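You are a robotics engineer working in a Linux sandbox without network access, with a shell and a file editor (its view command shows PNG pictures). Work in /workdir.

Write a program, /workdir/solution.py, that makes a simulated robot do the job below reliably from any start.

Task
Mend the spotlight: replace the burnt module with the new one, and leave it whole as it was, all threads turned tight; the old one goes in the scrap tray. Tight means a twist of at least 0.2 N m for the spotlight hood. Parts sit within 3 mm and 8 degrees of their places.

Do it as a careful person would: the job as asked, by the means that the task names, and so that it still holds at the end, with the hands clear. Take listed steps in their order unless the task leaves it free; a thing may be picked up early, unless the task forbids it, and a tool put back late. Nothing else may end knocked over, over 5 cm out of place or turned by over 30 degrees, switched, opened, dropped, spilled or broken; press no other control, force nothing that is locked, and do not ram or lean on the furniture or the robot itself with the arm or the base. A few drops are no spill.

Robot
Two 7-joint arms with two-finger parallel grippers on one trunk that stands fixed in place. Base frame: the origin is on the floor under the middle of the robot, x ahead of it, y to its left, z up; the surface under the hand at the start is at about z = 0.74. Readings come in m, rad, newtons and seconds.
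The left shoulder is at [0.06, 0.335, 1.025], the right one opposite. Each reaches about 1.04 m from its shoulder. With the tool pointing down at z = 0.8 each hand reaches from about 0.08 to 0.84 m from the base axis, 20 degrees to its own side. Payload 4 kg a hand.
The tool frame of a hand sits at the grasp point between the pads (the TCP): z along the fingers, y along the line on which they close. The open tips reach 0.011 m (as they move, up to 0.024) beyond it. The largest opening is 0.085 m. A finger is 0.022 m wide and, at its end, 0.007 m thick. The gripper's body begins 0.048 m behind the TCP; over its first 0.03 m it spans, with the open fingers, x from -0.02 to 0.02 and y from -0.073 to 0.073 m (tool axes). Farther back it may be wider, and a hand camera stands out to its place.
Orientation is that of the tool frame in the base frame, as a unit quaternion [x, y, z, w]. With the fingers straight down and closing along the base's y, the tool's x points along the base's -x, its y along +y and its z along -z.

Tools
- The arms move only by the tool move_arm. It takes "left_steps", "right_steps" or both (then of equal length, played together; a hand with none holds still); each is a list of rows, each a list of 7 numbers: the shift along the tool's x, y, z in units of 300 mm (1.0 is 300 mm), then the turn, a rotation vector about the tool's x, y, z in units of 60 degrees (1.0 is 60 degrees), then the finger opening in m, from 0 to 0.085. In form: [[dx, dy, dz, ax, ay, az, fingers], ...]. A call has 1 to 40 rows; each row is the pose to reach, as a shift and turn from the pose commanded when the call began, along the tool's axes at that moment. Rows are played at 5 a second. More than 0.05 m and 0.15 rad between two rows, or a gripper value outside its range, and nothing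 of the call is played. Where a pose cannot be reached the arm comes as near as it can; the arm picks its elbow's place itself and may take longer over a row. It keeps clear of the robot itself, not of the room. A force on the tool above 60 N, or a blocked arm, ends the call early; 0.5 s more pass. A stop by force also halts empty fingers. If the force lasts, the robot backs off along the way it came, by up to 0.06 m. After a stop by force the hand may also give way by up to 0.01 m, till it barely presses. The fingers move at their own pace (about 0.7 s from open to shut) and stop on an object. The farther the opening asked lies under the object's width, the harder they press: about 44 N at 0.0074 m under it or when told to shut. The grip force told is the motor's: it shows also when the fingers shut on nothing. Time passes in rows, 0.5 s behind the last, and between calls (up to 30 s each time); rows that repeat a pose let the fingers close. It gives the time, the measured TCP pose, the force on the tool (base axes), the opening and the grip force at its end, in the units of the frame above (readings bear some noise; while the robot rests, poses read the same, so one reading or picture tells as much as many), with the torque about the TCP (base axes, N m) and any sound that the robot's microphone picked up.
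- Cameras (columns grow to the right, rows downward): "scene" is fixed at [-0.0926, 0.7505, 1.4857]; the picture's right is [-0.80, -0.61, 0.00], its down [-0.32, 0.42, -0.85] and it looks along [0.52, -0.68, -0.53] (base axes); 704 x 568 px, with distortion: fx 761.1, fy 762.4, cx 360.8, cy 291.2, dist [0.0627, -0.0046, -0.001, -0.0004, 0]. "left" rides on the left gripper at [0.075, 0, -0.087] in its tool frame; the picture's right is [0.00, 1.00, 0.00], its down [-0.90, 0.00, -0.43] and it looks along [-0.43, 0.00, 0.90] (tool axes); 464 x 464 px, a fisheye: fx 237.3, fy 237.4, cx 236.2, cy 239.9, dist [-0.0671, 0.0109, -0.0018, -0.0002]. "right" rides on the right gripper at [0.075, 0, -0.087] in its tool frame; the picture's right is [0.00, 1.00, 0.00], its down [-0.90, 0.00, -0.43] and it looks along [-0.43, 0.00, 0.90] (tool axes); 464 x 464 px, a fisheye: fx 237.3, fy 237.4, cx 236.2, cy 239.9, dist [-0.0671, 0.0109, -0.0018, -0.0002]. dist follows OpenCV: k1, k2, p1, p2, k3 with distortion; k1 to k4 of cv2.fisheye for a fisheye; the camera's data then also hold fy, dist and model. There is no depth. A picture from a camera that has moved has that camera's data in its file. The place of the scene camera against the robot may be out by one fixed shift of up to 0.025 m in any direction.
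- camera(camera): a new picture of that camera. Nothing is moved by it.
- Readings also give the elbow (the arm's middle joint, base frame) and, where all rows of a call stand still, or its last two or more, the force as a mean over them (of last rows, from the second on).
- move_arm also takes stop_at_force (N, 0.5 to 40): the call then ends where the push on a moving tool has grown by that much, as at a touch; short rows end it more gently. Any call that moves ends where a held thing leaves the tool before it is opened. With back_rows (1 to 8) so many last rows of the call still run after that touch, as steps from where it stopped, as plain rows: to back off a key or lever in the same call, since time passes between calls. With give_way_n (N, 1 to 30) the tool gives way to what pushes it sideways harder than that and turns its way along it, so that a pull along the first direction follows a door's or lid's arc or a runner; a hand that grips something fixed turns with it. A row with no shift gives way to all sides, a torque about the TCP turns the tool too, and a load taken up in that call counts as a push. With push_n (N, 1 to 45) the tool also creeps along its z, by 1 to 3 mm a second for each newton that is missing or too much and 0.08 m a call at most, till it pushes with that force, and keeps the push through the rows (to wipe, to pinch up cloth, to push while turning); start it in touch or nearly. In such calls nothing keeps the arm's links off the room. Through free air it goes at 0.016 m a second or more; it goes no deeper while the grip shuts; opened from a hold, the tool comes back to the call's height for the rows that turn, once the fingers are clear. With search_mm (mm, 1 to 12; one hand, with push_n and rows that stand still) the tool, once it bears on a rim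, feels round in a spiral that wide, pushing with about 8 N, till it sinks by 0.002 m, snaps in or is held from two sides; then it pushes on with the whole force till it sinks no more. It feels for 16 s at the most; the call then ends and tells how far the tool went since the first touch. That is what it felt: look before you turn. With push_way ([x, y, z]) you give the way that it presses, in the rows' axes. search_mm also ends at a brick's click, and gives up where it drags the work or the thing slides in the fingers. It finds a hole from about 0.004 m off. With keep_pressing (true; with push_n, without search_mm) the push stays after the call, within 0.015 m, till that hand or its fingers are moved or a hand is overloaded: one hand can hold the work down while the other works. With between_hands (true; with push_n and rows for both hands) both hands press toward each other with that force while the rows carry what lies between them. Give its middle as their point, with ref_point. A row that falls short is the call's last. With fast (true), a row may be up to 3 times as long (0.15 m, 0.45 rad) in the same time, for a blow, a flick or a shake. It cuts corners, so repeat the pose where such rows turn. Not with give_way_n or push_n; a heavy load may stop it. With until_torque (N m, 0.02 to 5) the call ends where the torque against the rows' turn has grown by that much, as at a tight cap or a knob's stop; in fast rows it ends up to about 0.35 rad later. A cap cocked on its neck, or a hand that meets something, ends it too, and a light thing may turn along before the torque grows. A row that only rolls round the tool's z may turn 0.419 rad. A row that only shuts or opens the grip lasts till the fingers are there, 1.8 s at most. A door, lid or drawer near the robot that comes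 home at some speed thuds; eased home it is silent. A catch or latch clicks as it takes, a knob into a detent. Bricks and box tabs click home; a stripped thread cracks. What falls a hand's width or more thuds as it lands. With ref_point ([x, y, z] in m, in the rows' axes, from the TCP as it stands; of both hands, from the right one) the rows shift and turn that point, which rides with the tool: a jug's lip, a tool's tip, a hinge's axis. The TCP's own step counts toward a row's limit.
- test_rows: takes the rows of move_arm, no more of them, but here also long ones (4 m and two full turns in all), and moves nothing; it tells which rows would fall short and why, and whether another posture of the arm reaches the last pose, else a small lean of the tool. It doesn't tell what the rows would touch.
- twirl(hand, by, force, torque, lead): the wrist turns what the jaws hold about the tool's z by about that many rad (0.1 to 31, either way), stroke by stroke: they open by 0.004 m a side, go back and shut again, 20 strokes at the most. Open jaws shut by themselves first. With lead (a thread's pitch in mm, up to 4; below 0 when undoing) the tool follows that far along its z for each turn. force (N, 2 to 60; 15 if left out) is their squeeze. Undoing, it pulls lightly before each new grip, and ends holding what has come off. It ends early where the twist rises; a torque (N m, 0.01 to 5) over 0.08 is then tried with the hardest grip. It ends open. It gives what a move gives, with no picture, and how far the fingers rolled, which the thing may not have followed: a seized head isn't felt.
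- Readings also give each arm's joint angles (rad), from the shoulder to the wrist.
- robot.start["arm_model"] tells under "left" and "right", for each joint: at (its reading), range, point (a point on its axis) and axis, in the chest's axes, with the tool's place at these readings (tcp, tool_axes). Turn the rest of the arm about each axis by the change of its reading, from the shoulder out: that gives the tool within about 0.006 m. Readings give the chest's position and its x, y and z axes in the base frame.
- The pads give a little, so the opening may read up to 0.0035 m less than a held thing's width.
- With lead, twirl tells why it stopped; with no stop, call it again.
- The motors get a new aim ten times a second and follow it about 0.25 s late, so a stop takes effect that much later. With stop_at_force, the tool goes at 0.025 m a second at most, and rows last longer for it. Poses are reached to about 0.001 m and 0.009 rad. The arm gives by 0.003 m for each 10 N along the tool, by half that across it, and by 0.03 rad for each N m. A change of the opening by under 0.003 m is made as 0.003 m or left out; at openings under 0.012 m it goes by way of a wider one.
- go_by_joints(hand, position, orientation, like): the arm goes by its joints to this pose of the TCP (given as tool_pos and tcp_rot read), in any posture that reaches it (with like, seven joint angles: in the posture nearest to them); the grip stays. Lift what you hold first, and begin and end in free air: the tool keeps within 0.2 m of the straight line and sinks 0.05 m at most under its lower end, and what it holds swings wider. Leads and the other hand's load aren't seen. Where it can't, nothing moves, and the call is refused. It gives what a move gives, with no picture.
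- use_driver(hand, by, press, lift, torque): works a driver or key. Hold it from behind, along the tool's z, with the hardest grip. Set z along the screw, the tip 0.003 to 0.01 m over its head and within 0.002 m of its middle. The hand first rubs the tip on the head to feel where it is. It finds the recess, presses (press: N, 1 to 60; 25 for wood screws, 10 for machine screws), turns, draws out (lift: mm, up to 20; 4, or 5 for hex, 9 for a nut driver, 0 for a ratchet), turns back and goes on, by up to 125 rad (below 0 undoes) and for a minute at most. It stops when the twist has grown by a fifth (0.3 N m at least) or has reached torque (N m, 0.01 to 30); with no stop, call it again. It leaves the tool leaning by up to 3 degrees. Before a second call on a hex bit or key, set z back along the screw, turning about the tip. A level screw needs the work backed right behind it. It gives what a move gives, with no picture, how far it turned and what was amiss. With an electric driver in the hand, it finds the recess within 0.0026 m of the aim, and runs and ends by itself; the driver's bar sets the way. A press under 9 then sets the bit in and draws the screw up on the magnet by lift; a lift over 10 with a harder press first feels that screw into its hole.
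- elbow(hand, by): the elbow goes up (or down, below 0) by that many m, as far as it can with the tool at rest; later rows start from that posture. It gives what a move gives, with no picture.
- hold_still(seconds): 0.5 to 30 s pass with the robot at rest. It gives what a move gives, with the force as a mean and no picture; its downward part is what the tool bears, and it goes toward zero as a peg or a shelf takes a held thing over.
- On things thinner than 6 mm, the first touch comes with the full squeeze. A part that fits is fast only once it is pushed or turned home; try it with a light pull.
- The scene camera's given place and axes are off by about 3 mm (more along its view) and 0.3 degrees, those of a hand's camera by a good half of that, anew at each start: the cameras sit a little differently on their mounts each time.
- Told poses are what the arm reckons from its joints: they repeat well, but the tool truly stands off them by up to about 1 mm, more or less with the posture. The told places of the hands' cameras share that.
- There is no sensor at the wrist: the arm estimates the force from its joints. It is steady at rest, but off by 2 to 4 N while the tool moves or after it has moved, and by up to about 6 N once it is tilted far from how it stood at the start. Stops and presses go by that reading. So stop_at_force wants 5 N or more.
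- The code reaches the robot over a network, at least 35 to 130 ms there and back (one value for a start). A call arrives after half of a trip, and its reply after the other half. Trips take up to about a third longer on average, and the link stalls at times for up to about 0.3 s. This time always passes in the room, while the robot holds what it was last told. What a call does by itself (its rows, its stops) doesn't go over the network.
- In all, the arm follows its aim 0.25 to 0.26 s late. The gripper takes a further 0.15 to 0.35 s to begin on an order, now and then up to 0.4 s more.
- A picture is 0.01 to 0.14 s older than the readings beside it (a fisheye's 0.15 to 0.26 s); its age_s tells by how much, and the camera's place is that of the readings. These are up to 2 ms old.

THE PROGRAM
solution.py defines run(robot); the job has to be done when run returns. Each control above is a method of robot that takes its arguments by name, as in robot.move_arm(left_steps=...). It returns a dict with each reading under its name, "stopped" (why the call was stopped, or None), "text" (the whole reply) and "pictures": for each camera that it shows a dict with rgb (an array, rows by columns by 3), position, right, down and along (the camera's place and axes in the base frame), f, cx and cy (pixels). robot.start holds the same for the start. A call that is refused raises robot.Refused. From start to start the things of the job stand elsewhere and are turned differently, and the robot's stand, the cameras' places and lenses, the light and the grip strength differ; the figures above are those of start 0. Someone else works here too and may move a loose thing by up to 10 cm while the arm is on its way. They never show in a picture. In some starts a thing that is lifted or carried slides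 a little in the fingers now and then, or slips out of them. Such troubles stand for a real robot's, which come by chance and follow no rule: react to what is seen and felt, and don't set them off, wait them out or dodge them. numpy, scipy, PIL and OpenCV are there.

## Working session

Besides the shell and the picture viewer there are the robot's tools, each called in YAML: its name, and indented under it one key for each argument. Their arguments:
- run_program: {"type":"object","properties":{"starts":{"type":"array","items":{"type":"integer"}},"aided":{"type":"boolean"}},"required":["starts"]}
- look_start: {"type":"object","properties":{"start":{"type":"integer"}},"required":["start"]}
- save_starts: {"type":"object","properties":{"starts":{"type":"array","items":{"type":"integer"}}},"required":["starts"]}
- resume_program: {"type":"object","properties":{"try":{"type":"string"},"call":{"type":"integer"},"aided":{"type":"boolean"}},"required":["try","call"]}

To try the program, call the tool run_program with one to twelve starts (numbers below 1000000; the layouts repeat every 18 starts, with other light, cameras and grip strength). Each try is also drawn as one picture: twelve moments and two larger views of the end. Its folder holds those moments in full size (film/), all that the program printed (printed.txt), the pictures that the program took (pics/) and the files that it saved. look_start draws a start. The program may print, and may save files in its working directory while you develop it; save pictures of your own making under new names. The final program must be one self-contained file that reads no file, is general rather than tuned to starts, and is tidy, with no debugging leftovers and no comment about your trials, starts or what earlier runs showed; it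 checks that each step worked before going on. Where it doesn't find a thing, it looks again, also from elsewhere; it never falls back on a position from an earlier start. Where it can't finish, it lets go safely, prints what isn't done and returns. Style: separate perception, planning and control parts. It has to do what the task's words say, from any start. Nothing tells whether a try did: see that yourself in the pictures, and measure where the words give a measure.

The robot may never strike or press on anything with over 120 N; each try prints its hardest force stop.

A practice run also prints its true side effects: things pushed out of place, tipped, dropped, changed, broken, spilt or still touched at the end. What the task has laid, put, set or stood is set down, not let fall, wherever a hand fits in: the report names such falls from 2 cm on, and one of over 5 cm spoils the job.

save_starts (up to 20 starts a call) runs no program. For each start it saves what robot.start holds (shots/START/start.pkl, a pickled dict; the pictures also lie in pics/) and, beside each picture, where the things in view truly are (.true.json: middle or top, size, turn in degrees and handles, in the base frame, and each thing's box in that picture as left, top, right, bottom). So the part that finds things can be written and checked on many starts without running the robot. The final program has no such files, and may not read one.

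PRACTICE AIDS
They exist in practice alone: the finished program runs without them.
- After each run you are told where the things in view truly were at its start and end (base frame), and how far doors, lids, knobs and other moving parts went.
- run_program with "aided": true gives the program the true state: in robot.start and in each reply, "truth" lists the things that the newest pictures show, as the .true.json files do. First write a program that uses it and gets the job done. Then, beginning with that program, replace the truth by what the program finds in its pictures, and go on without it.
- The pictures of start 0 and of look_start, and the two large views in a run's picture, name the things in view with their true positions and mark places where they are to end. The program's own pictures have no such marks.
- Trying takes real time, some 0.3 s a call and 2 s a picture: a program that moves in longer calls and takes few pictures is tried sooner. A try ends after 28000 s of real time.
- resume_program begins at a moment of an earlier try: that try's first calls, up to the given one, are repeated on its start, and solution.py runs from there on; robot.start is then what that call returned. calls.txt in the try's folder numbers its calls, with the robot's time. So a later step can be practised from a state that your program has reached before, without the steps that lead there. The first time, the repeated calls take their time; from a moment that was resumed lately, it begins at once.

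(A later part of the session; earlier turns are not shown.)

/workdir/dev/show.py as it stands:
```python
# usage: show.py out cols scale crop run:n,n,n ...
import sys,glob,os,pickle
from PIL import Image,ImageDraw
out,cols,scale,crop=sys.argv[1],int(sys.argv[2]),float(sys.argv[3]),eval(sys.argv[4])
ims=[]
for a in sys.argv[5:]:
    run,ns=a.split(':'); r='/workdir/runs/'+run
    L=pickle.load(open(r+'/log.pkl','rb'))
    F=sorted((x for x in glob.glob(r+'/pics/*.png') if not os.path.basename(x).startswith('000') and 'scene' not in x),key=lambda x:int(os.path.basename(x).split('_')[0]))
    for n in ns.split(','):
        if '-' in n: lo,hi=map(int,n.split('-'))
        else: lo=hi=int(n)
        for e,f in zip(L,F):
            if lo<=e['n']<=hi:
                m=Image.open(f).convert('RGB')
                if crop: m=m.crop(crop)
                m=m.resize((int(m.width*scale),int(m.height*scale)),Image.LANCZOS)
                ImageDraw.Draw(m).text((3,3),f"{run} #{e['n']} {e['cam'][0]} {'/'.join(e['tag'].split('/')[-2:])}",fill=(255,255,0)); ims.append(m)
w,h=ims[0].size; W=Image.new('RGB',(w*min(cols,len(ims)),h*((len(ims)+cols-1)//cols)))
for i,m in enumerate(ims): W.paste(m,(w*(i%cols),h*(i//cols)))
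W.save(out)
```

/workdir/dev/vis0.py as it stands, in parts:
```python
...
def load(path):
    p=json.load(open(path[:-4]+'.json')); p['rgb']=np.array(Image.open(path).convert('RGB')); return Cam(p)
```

run_program:
  starts: [92,47,63,51,42]
  aided: true

```text
start 92: the program ran to its end; ended at 672 s after 286 calls; force stops 0; side effects: none; picture: runs/028_start92/film.png
truly, at the start (base frame, m): spotlight body middle [0.676, -0.018, 0.777], turned -46.0 degrees; module middle [0.624, -0.186, 0.747], turned -141.0 degrees; spotlight lens middle [0.652, -0.041, 0.844], turned -46.0 degrees; spotlight hood middle [0.652, -0.041, 0.827], turned -46.0 degrees; scrap tray top [0.859, 0.256, 0.744], turned -125.0 degrees
truly, at the end (base frame, m): spotlight body middle [0.713, 0.092, 0.777], turned -33.0 degrees; spotlight lens middle [0.696, 0.065, 0.844], turned -39.0 degrees; spotlight hood middle [0.695, 0.064, 0.828], turned -30.0 degrees; burnt module middle [0.86, 0.255, 0.751], turned -79.0 degrees; scrap tray top [0.859, 0.256, 0.744], turned -125.0 degrees
MIX 2 Lamp(axis=array([ 0.6513, -0.041 ,  0.74  ]), heading=0.7635815477475192) -> Lamp(axis=array([0.7238, 0.0338, 0.74  ]), heading=np.float64(0.9933060082303333))
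MIXED [0.7238 0.0329 0.74  ] -33.0
The spotlight is mended, and the burnt module is in the scrap tray.
END [0.6948 0.0639 0.74  ] -33.0

start 47: the program ran to its end; ended at 2565 s after 1283 calls; force stops 0; side effects: none; picture: runs/028_start47/film.png
truly, at the start (base frame, m): spotlight body middle [0.743, 0.112, 0.777], turned -69.0 degrees; module middle [0.682, -0.094, 0.747], turned -40.0 degrees; spotlight lens middle [0.711, 0.1, 0.844], turned -69.0 degrees; spotlight hood middle [0.711, 0.1, 0.827], turned -69.0 degrees; scrap tray top [0.669, 0.312, 0.744], turned -60.0 degrees; scrap tray middle [0.669, 0.312, 0.756], turned -60.0 degrees
truly, at the end (base frame, m): spotlight body middle [0.699, 0.042, 0.777], turned -145.0 degrees; module middle [0.681, 0.07, 0.815], turned 35.0 degrees; reflector middle [0.71, 0.167, 0.751], turned 85.0 degrees; spotlight lens middle [0.682, 0.066, 0.828], turned 86.0 degrees; spotlight hood middle [0.605, 0.14, 0.767], turned -132.0 degrees; burnt module middle [0.501, 0.14, 0.747], turned -145.0 degrees; scrap tray top [0.669, 0.312, 0.744], turned -60.0 degrees; yellow lamp middle [0.54, -0.77, 0.792], turned -90.0 degrees; scrap tray middle [0.669, 0.312, 0.756], turned -60.0 degrees
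MIX 1 Lamp(axis=array([0.7115, 0.1002, 0.74  ]), heading=0.3534291735288517) -> Lamp(axis=array([0.7153, 0.0539, 0.74  ]), heading=np.float64(0.13187847940016087))
MIXED [0.7158 0.0543 0.74  ] -82.0
Interrupted: no longer in the lamp: new module, reflector, lens.
Interrupted: not found: new module, lens.
Interrupted: not found: new module, lens.
Interrupted: not found: new module, lens.
Interrupted: not found: new module, lens.
Interrupted: not found: new module, lens.
Interrupted: not found: new module, lens.
Interrupted: not found: new module, lens.
Interrupted: not found: new module, lens.
Interrupted: not found: new module, lens.
Interrupted: not found: new module, lens.
Interrupted: not found: new module, lens.
Not done: replace the module; close the lamp and tighten its hood; put the lamp back as it stood; put the burnt module in the tray.
END [0.6798 0.0694 0.74  ] -145.0

start 63: the program ran to its end; ended at 731 s after 301 calls; force stops 0; side effects: none; picture: runs/028_start63/film.png
truly, at the start (base frame, m): spotlight body middle [0.682, -0.108, 0.777], turned -101.0 degrees; module middle [0.569, -0.371, 0.747], turned -38.0 degrees; spotlight lens middle [0.649, -0.102, 0.844], turned -101.0 degrees; spotlight hood middle [0.649, -0.102, 0.827], turned -101.0 degrees; scrap tray top [0.587, 0.169, 0.744], turned -85.0 degrees; scrap tray middle [0.587, 0.169, 0.756], turned -85.0 degrees
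truly, at the end (base frame, m): spotlight body middle [0.717, -0.031, 0.777], turned -147.0 degrees; spotlight lens middle [0.7, -0.004, 0.844], turned 164.0 degrees; spotlight hood middle [0.699, -0.003, 0.827], turned -28.0 degrees; burnt module middle [0.586, 0.165, 0.751], turned -129.0 degrees; scrap tray top [0.587, 0.169, 0.744], turned -85.0 degrees; scrap tray middle [0.587, 0.169, 0.756], turned -85.0 degrees
MIX 5 Lamp(axis=array([ 0.6493, -0.1017,  0.74  ]), heading=-0.1832595714594046) -> Lamp(axis=array([0.7   , 0.0015, 0.74  ]), heading=np.float64(-1.0119613629226505))
MIXED [0.6993 0.0008 0.74  ] -146.0
The spotlight is mended, and the burnt module is in the scrap tray.
END [ 0.6988 -0.0029  0.74  ] -147.0

start 51: the program ran to its end; ended at 682 s after 285 calls; force stops 0; side effects: none; picture: runs/028_start51/film.png
truly, at the start (base frame, m): spotlight body middle [0.647, -0.011, 0.777], turned -48.0 degrees; module middle [0.57, -0.181, 0.747], turned 85.0 degrees; spotlight lens middle [0.622, -0.034, 0.844], turned -48.0 degrees; spotlight hood middle [0.622, -0.034, 0.827], turned -48.0 degrees; scrap tray top [0.616, 0.321, 0.744], turned -84.0 degrees; scrap tray middle [0.616, 0.321, 0.756], turned -84.0 degrees
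truly, at the end (base frame, m): spotlight body middle [0.685, 0.043, 0.777], turned -1.0 degrees; spotlight lens middle [0.686, 0.01, 0.844], turned 109.0 degrees; spotlight hood middle [0.685, 0.01, 0.827], turned 93.0 degrees; burnt module middle [0.615, 0.318, 0.751], turned -7.0 degrees; scrap tray top [0.616, 0.321, 0.744], turned -84.0 degrees; scrap tray middle [0.616, 0.321, 0.756], turned -84.0 degrees; yellow lamp middle [0.44, -0.82, 0.792], turned -90.0 degrees; red lamp middle [0.516, -0.82, 0.792], turned -90.0 degrees
MIX 42 Lamp(axis=array([ 0.6227, -0.0331,  0.74  ]), heading=0.7417649320975901) -> Lamp(axis=array([0.687 , 0.0083, 0.74  ]), heading=np.float64(1.5586795235772937))
MIXED [0.687  0.0085 0.74  ] 0.0
The spotlight is mended, and the burnt module is in the scrap tray.
END [0.6844 0.0095 0.74  ] -1.0

start 42: the program ran to its end; ended at 714 s after 327 calls; force stops 0; side effects: none; picture: runs/028_start42/film.png
truly, at the start (base frame, m): spotlight body middle [0.676, -0.115, 0.777], turned -109.0 degrees; module middle [0.555, -0.059, 0.747], turned 98.0 degrees; spotlight lens middle [0.644, -0.104, 0.844], turned -109.0 degrees; spotlight hood middle [0.644, -0.104, 0.827], turned -109.0 degrees; scrap tray top [0.622, 0.197, 0.744], turned -56.0 degrees; scrap tray middle [0.622, 0.197, 0.756], turned -56.0 degrees
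truly, at the end (base frame, m): spotlight body middle [0.655, -0.074, 0.777], turned -141.0 degrees; spotlight lens middle [0.635, -0.047, 0.844], turned -141.0 degrees; spotlight hood middle [0.634, -0.048, 0.828], turned -21.0 degrees; burnt module middle [0.618, 0.194, 0.751], turned 125.0 degrees; scrap tray top [0.622, 0.197, 0.744], turned -56.0 degrees; scrap tray middle [0.622, 0.197, 0.756], turned -56.0 degrees
MIX 401 Lamp(axis=array([ 0.644 , -0.1034,  0.74  ]), heading=-0.3272492347489368) -> Lamp(axis=array([ 0.6323, -0.0464,  0.74  ]), heading=np.float64(-0.9256210221112029))
MIXED [ 0.633  -0.0477  0.74  ] -139.0
The spotlight is mended, and the burnt module is in the scrap tray.
END [ 0.6339 -0.048   0.74  ] -141.0
```

```bash
cd /workdir; ls runs/028_start47/pics | wc -l; grep -n "no longer\|let_go" runs/028_start47/dev.txt | head -2; awk 'NR>=14 && NR<=75' runs/028_start47/dev.txt | cut -c1-190; echo; grep -n "slide\|lean_over\|TRACK\|inspect hood\|turn_lamp" runs/028_start92/dev.txt | cut -c1-190; grep -h "TRACK\|lean_over" runs/028_start{63,51,42}/dev.txt | cut -c1-150
```

```text
1112
56: 476 #220  let_go
77: 704 #329  let_go
 159 #71        -> calibrate_camera True [-1.6004 -1.474  -1.6017]
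 159 #71      -> inspect hood True dz 0.0 err [ 0.  -0.4  0. ] off axis [0. 0.] axis [0.68   0.0706] hd 7.8 8.0
 159 #71     turn_lamp -0.9686577348568529
 185 #82        -> inspect hood True dz 0.2 err [0.3 0.2 0.2] off axis [0. 0.] axis [0.6803 0.0712] hd -55.2 -55.0
 185 #82     hold_lamp
 207 #93    -> inspect hood True dz 0.2 err [-0.1 -0.2  0.2] off axis [0. 0.] axis [0.6809 0.0708] hd -55.2 -56.0
 207 #93   take_out hood
 217 #96     unscrew 0.00019999999999997797
 298 #123    carry left [0.605 0.14  0.78 ] y280 l0
 304 #126    set_down left
 308 #128       -> look_at_part hood foot [0.6051 0.1401 0.74  ] err [0.1 0.1 0. ] in hand [ 0.1 -0.  41. ] tilt 0
 320 #135   -> inspect lens and reflector True dz 0.2 err [ 0.6 -0.5  0.2] off axis [-0.3 -0.3] axis [0.6809 0.0708] hd -55.2 -55.0
 320 #135  take_out lens and reflector
 328 #139    carry left [0.71  0.17  0.764] y256 l0
 340 #143    set_down left
 347 #145       -> look_at_part lens and reflector foot [0.7115 0.1693 0.7391] err [-0.5 -0.7 -0.9] in hand [-0.1  0.  24.3] tilt 0
 360 #152   -> inspect burnt module True dz 0.6 err [-0.5 -0.7  0.6] off axis [-0.4 -0.5] axis [0.6809 0.0708] hd -55.0 -56.0
 360 #152  take_out burnt module
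 369 #156    carry left [0.5   0.14  0.763] y26 l0
 375 #159    set_down left
 381 #161       -> look_at_part burnt module foot [0.5008 0.1394 0.7396] err [-0.2 -0.6 -0.4] in hand [-0.1  0.1 28.4] tilt 0
 394 #168   -> inspect lamp body True dz 0.0 err [0.6 0.8 0. ] off axis [0. 0.] axis [0.6804 0.0702] hd -55.5 -55.0
 394 #168  put_in new module
 394 #168    pick_up left new module
 398 #170       -> sight new module moved 2.3 [0.5151 0.0348 0.74  ] err [ 0.1 -0.2  0. ]
 401 #172       -> sight new module moved 0.2 [0.5153 0.0347 0.74  ] err [ 0.3 -0.3  0. ]
 407 #175       -> sight new module moved 0.1 [0.5152 0.0348 0.74  ] err [ 0.2 -0.2  0. ]
 410 #178    carry left [0.68  0.07  0.831] y274 l0
 417 #180    seat [0.6804 0.0702 0.821 ] 0.808
 417 #181       -> look_at_part new module foot [0.6807 0.0697 0.8347] err [ 0.7 -0.3  0.7] in hand [ 0.1  0.1 23.1] tilt 0 holes err -0.8
 423 #187       -> look_at_part new module foot [0.6815 0.07   0.8081] err [ 0.5 -0.   0.1] in hand [ 0.1  0.1 23.1] tilt 0 holes err -0.5
 435 #194   -> inspect new module True dz 1.0 err [-0.1 -0.2  1. ] off axis [ 0.5 -0.4] axis [0.6804 0.0702] hd -55.5 -56.0
 435 #194  put_in lens and reflector
 435 #194    pick_up left lens and reflector
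 443 #197       -> sight lens and reflector moved 0.4 [0.7115 0.1697 0.74  ] err [-0.5 -0.3  0. ]
 445 #199       -> sight lens and reflector moved 0.6 [0.7117 0.1691 0.74  ] err [-0.3 -0.9  0. ]
 451 #202       -> sight lens and reflector moved 0.9 [0.7122 0.1699 0.74  ] err [ 0.2 -0.1  0. ]
 454 #204    carry left [0.681 0.07  0.842] y257 l0
 459 #206    seat [0.6806 0.07   0.828 ] 0.819
 459 #207       -> look_at_part lens and reflector foot [0.6811 0.0706 0.8275] err [ 0.1  0.6 -1.5] in hand [ 1.3  0.2 37.7] tilt 0
 465 #213       -> look_at_part lens and reflector foot [0.6809 0.0698 0.8147] err [-0.1  0.8 -0.3] in hand [ 1.3  0.2 36.9] tilt 0
 476 #220   -> inspect lamp body True dz 0.0 err [-4.4  3.6  0. ] off axis [0. 0.] axis [0.6754 0.073 ] hd -53.8 -55.0
 476 #220  let_go
 483 #222    release_lamp
 500 #231   -> inspect lamp body True dz 0.0 err [-4.4  2.9  0. ] off axis [0. 0.] axis [0.6754 0.0723] hd -53.2 -55.0
 500 #231  find_loose_parts
 544 #254     -> examine burnt module [0.5005 0.1405 0.746 ] tilt 0 true [0.501, 0.14, 0.747] 0
 559 #260     -> examine hood [0.6055 0.1395 0.7685] tilt 0 true [0.605, 0.14, 0.767] 0
 572 #266     -> examine reflector [0.71   0.1665 0.752 ] tilt 0 true [0.71, 0.167, 0.751] 0
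 585 #272     -> examine [0.708 0.048 0.74 ] None ['new ', 'lens']
 598 #278     -> examine [0.753 0.303 0.74 ] None ['new ', 'lens']
 610 #284     -> examine [0.777 0.027 0.74 ] None ['new ', 'lens']
 623 #290     -> examine [0.723 0.354 0.74 ] None ['new ', 'lens']
 635 #296     -> examine [0.672 0.12  0.74 ] None ['new ', 'lens']
 646 #302     -> examine [0.7201 0.0776 0.74  ] None ['new ', 'lens']
 656 #308     -> examine [0.6931 0.1137 0.74  ] None ['new ', 'lens']
 667 #314     -> examine [0.6485 0.1084 0.74  ] None ['new ', 'lens']
 679 #320     -> examine [0.6307 0.067  0.74  ] None ['new ', 'lens']
 690 #326     -> examine [0.6576 0.031  0.74  ] None ['new ', 'lens']
 690 #326    stand_up ('burnt module', array([0.5005, 0.1405, 0.746 ]), array([0., 0., 1.]))
 690 #326    stand_up ('hood', array([0.6055, 0.1395, 0.7685]), array([0., 0., 1.]))
 690 #326    stand_up ('reflector', array([0.71  , 0.1665, 0.752 ]), array([0., 0., 1.]))

4:  98 #41     slide_lamp [-0.0787 -0.0436  0.    ]
5: 101 #43        -> lean_over_lamp err [-3.3 -2.5  0. ]
6: 117 #50        -> lean_over_lamp err [-3.9 -2.4  0. ]
8: 127 #56      -> inspect hood True dz 0.0 err [-0.6 -0.2  0. ] off axis [0. 0.] axis [ 0.6454 -0.0122] hd 57.3 57.0
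10: 151 #67    -> inspect hood True dz -0.2 err [-0.   0.3 -0.2] off axis [0. 0.] axis [ 0.645  -0.0127] hd 57.3 57.0
58: 580 #246   -> inspect hood True dz -0.2 err [ 0.3 -0.3 -0.2] off axis [0. 0.] axis [ 0.6433 -0.0113] hd 56.5 57.0
62: 599 #253        TRACK lamp [ 0.6433 -0.0113  0.74  ] [ 0.6673 -0.0493  0.74  ] err [ 49.5 -68.2   0. ]
71: 636 #271  slide_lamp [ 0.0781  0.0435 -0.    ]
72: 650 #277     -> lean_over_lamp err [-0.5  0.1  0. ]
73: 666 #284     -> lean_over_lamp err [ 0.4 -0.2  0. ]
 167 #59        -> lean_over_lamp err [ 1.6 -1.8  0. ]
 182 #66        -> lean_over_lamp err [-0.1 -2.2  0. ]
 709 #292     -> lean_over_lamp err [0.4 0.1 0. ]
 723 #299     -> lean_over_lamp err [ 1.5 -0.   0. ]
  98 #43        -> lean_over_lamp err [ 0.4 -0.1  0. ]
 113 #50        -> lean_over_lamp err [ 1.2 -0.2  0. ]
 662 #276     -> lean_over_lamp err [1.1 1.2 0. ]
 676 #283     -> lean_over_lamp err [1.3 0.9 0. ]
```

```bash
cd /workdir && mkdir -p dev/keep/028_start47 && cp -r runs/028_start47/{pics,log.pkl,calls.pkl,dev.txt} dev/keep/028_start47/; python3 dev/show.py dev/a.png 4 1.0 None 028_start47:203-213,216-220 028_start92:253; python3 - <<'E'
import pickle,numpy as np
np.set_printoptions(suppress=True,precision=4,linewidth=200)
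C=pickle.load(open(f'/workdir/runs/028_start92/calls.pkl','rb'))
for c in C:
    if 245<=c['n']<=254:
        r=c['read']; print(c['n'],c['tag'][-40:],np.array(r['left_tool_pos']),np.array(r['right_tool_pos']),r['left_gripper_width'],r['left_wrist_force'],[c['truth'].get(k,{}).get('centre') for k in('spotlight hood','spotlight body')],c['truth'].get('spotlight body',{}).get('yaw'))
C=pickle.load(open(f'/workdir/runs/028_start47/calls.pkl','rb'))
for c in C:
    if 202<=c['n']<=216:
        r=c['read']; print(c['n'],c['tag'][-30:],np.array(r['left_tool_pos']),r['left_gripper_width'],r['left_finger_force'],r['left_wrist_force'],[(c['truth'].get(k,{}).get('centre'),c['truth'].get(k,{}).get('tilt')) for k in('spotlight lens','reflector')],c['stopped'])
E
```

```text
245 mend/inspect/circle/travel/go/move/play [0.6495 0.078  0.7663] [ 0.6439 -0.0121  0.9045] 0.0359 [0.0, -0.2, 1.3] [[0.643, -0.011, 0.828], [0.662, 0.017, 0.778]] -33.0
246 mend/inspect/circle [0.6495 0.078  0.7663] [ 0.6439 -0.0121  0.9045] 0.0359 [0.0, -0.2, 1.3] [[0.643, -0.011, 0.828], [0.662, 0.017, 0.778]] -33.0
247 release_lamp/go/move/play [0.6163 0.1    0.8246] [ 0.6439 -0.0117  0.9056] 0.0564 [2.4, -0.5, 0.3] [[0.617, 0.019, 0.828], [0.636, 0.047, 0.777]] -33.0
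248 elease_lamp/withdraw/travel/go/move/play [0.3522 0.4609 0.9814] [ 0.6439 -0.0118  0.9055] 0.0853 [-0.3, -2.9, 0.0] [[0.617, 0.019, 0.828], [0.636, 0.047, 0.777]] -33.0
249 release_lamp/withdraw/take_posture [0.3497 0.4602 0.9798] [ 0.6439 -0.0119  0.9056] 0.0853 [-0.2, -1.3, 0.1] [[0.617, 0.019, 0.828], [0.636, 0.047, 0.777]] -33.0
250 scrap/withdraw/travel/go/move/play [0.3498 0.4601 0.9798] [ 0.3516 -0.4622  0.9787] 0.0853 [2.1, -2.6, 1.1] [[0.617, 0.019, 0.828], [0.636, 0.047, 0.777]] -33.0
251 scrap/withdraw/take_posture [0.3498 0.4602 0.9798] [ 0.3502 -0.4596  0.9804] 0.0853 [1.3, -1.4, 0.9] [[0.617, 0.019, 0.828], [0.636, 0.047, 0.777]] -33.0
252 scrap/pick_up/travel/go/move/play [0.4711 0.0359 0.8847] [ 0.3502 -0.4596  0.9803] 0.0624 [1.1, -3.3, 0.7] [[0.617, 0.019, 0.828], [0.636, 0.047, 0.777]] -33.0
253 scrap/pick_up/sight [0.4711 0.0359 0.8847] [ 0.3502 -0.4596  0.9803] 0.0624 [1.1, -3.3, 0.7] [[0.617, 0.019, 0.828], [0.636, 0.047, 0.777]] -33.0
254 rap/pick_up/straddle/travel/go/move/play [0.4709 0.0342 0.885 ] [ 0.3501 -0.4597  0.9803] 0.0624 [-0.3, -3.3, 0.0] [[0.617, 0.019, 0.828], [0.636, 0.047, 0.777]] -33.0
202 mend/put_in/pick_up/sight [0.7123 0.169  0.7635] 0.0683 0.1 [-0.3, 1.0, 0.4] [([0.712, 0.17, 0.765], 0), ([0.711, 0.169, 0.751], 0)] None
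203 /pick_up/grip/set_fingers/play [0.7125 0.1688 0.7639] 0.0459 31.4 [-0.6, 0.9, 1.0] [([0.712, 0.169, 0.765], 0), ([0.712, 0.169, 0.751], 0)] None
204 mend/put_in/pick_up [0.7125 0.1688 0.7639] 0.0459 31.4 [-0.6, 0.9, 1.0] [([0.712, 0.169, 0.765], 0), ([0.712, 0.169, 0.751], 0)] None
205 mend/put_in/carry/go/move/play [0.7124 0.169  0.8384] 0.0459 30.2 [0.4, -0.8, -0.1] [([0.712, 0.169, 0.825], 4), ([0.71, 0.167, 0.751], 0)] None
206 mend/put_in/carry/go/move/play [0.6805 0.0695 0.8652] 0.0459 30.1 [-1.5, -1.1, 1.1] [([0.681, 0.07, 0.852], 4), ([0.71, 0.167, 0.751], 0)] None
207 mend/put_in/seat/look_at_part [0.6805 0.0695 0.8652] 0.0459 30.1 [-1.5, -1.1, 1.1] [([0.681, 0.07, 0.852], 4), ([0.71, 0.167, 0.751], 0)] None
208 ut_in/seat/settle/go/move/play [0.6803 0.0683 0.8658] 0.0459 30.0 [-1.2, -0.5, 1.2] [([0.681, 0.069, 0.852], 4), ([0.71, 0.167, 0.751], 0)] None
209 d/put_in/seat/settle/move/play [0.6799 0.0693 0.8657] 0.0459 29.7 [-1.2, -0.2, 1.4] [([0.68, 0.07, 0.852], 4), ([0.71, 0.167, 0.751], 0)] None
210 d/put_in/seat/settle/move/play [0.6799 0.0693 0.8655] 0.0459 30.2 [-1.3, -0.2, 1.4] [([0.68, 0.07, 0.852], 4), ([0.71, 0.167, 0.751], 0)] None
211 d/put_in/seat/settle/move/play [0.6806 0.0684 0.8658] 0.0459 29.5 [-0.8, -0.5, 1.3] [([0.681, 0.069, 0.852], 4), ([0.71, 0.167, 0.751], 0)] None
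212 end/put_in/seat/feel/move/play [0.6803 0.0686 0.8516] 0.0459 29.7 [0.5, -0.4, 1.2] [([0.68, 0.069, 0.838], 4), ([0.71, 0.167, 0.751], 0)] None
213 mend/put_in/seat/look_at_part [0.6803 0.0686 0.8516] 0.0459 29.7 [0.5, -0.4, 1.2] [([0.681, 0.069, 0.838], 4), ([0.71, 0.167, 0.751], 0)] None
214 nd/put_in/release/go/move/play [0.6802 0.0683 0.9056] 0.068 0.1 [-1.2, -0.7, 1.1] [([0.682, 0.067, 0.828], 0), ([0.71, 0.167, 0.751], 0)] None
215 ect/circle/travel/go/move/play [0.6812 0.0699 0.9045] 0.0848 0.0 [-0.4, -1.2, 0.2] [([0.682, 0.067, 0.828], 0), ([0.71, 0.167, 0.751], 0)] None
216 mend/inspect/circle [0.6812 0.0699 0.9045] 0.0848 0.0 [-0.4, -1.2, 0.2] [([0.682, 0.067, 0.828], 0), ([0.71, 0.167, 0.751], 0)] None
```

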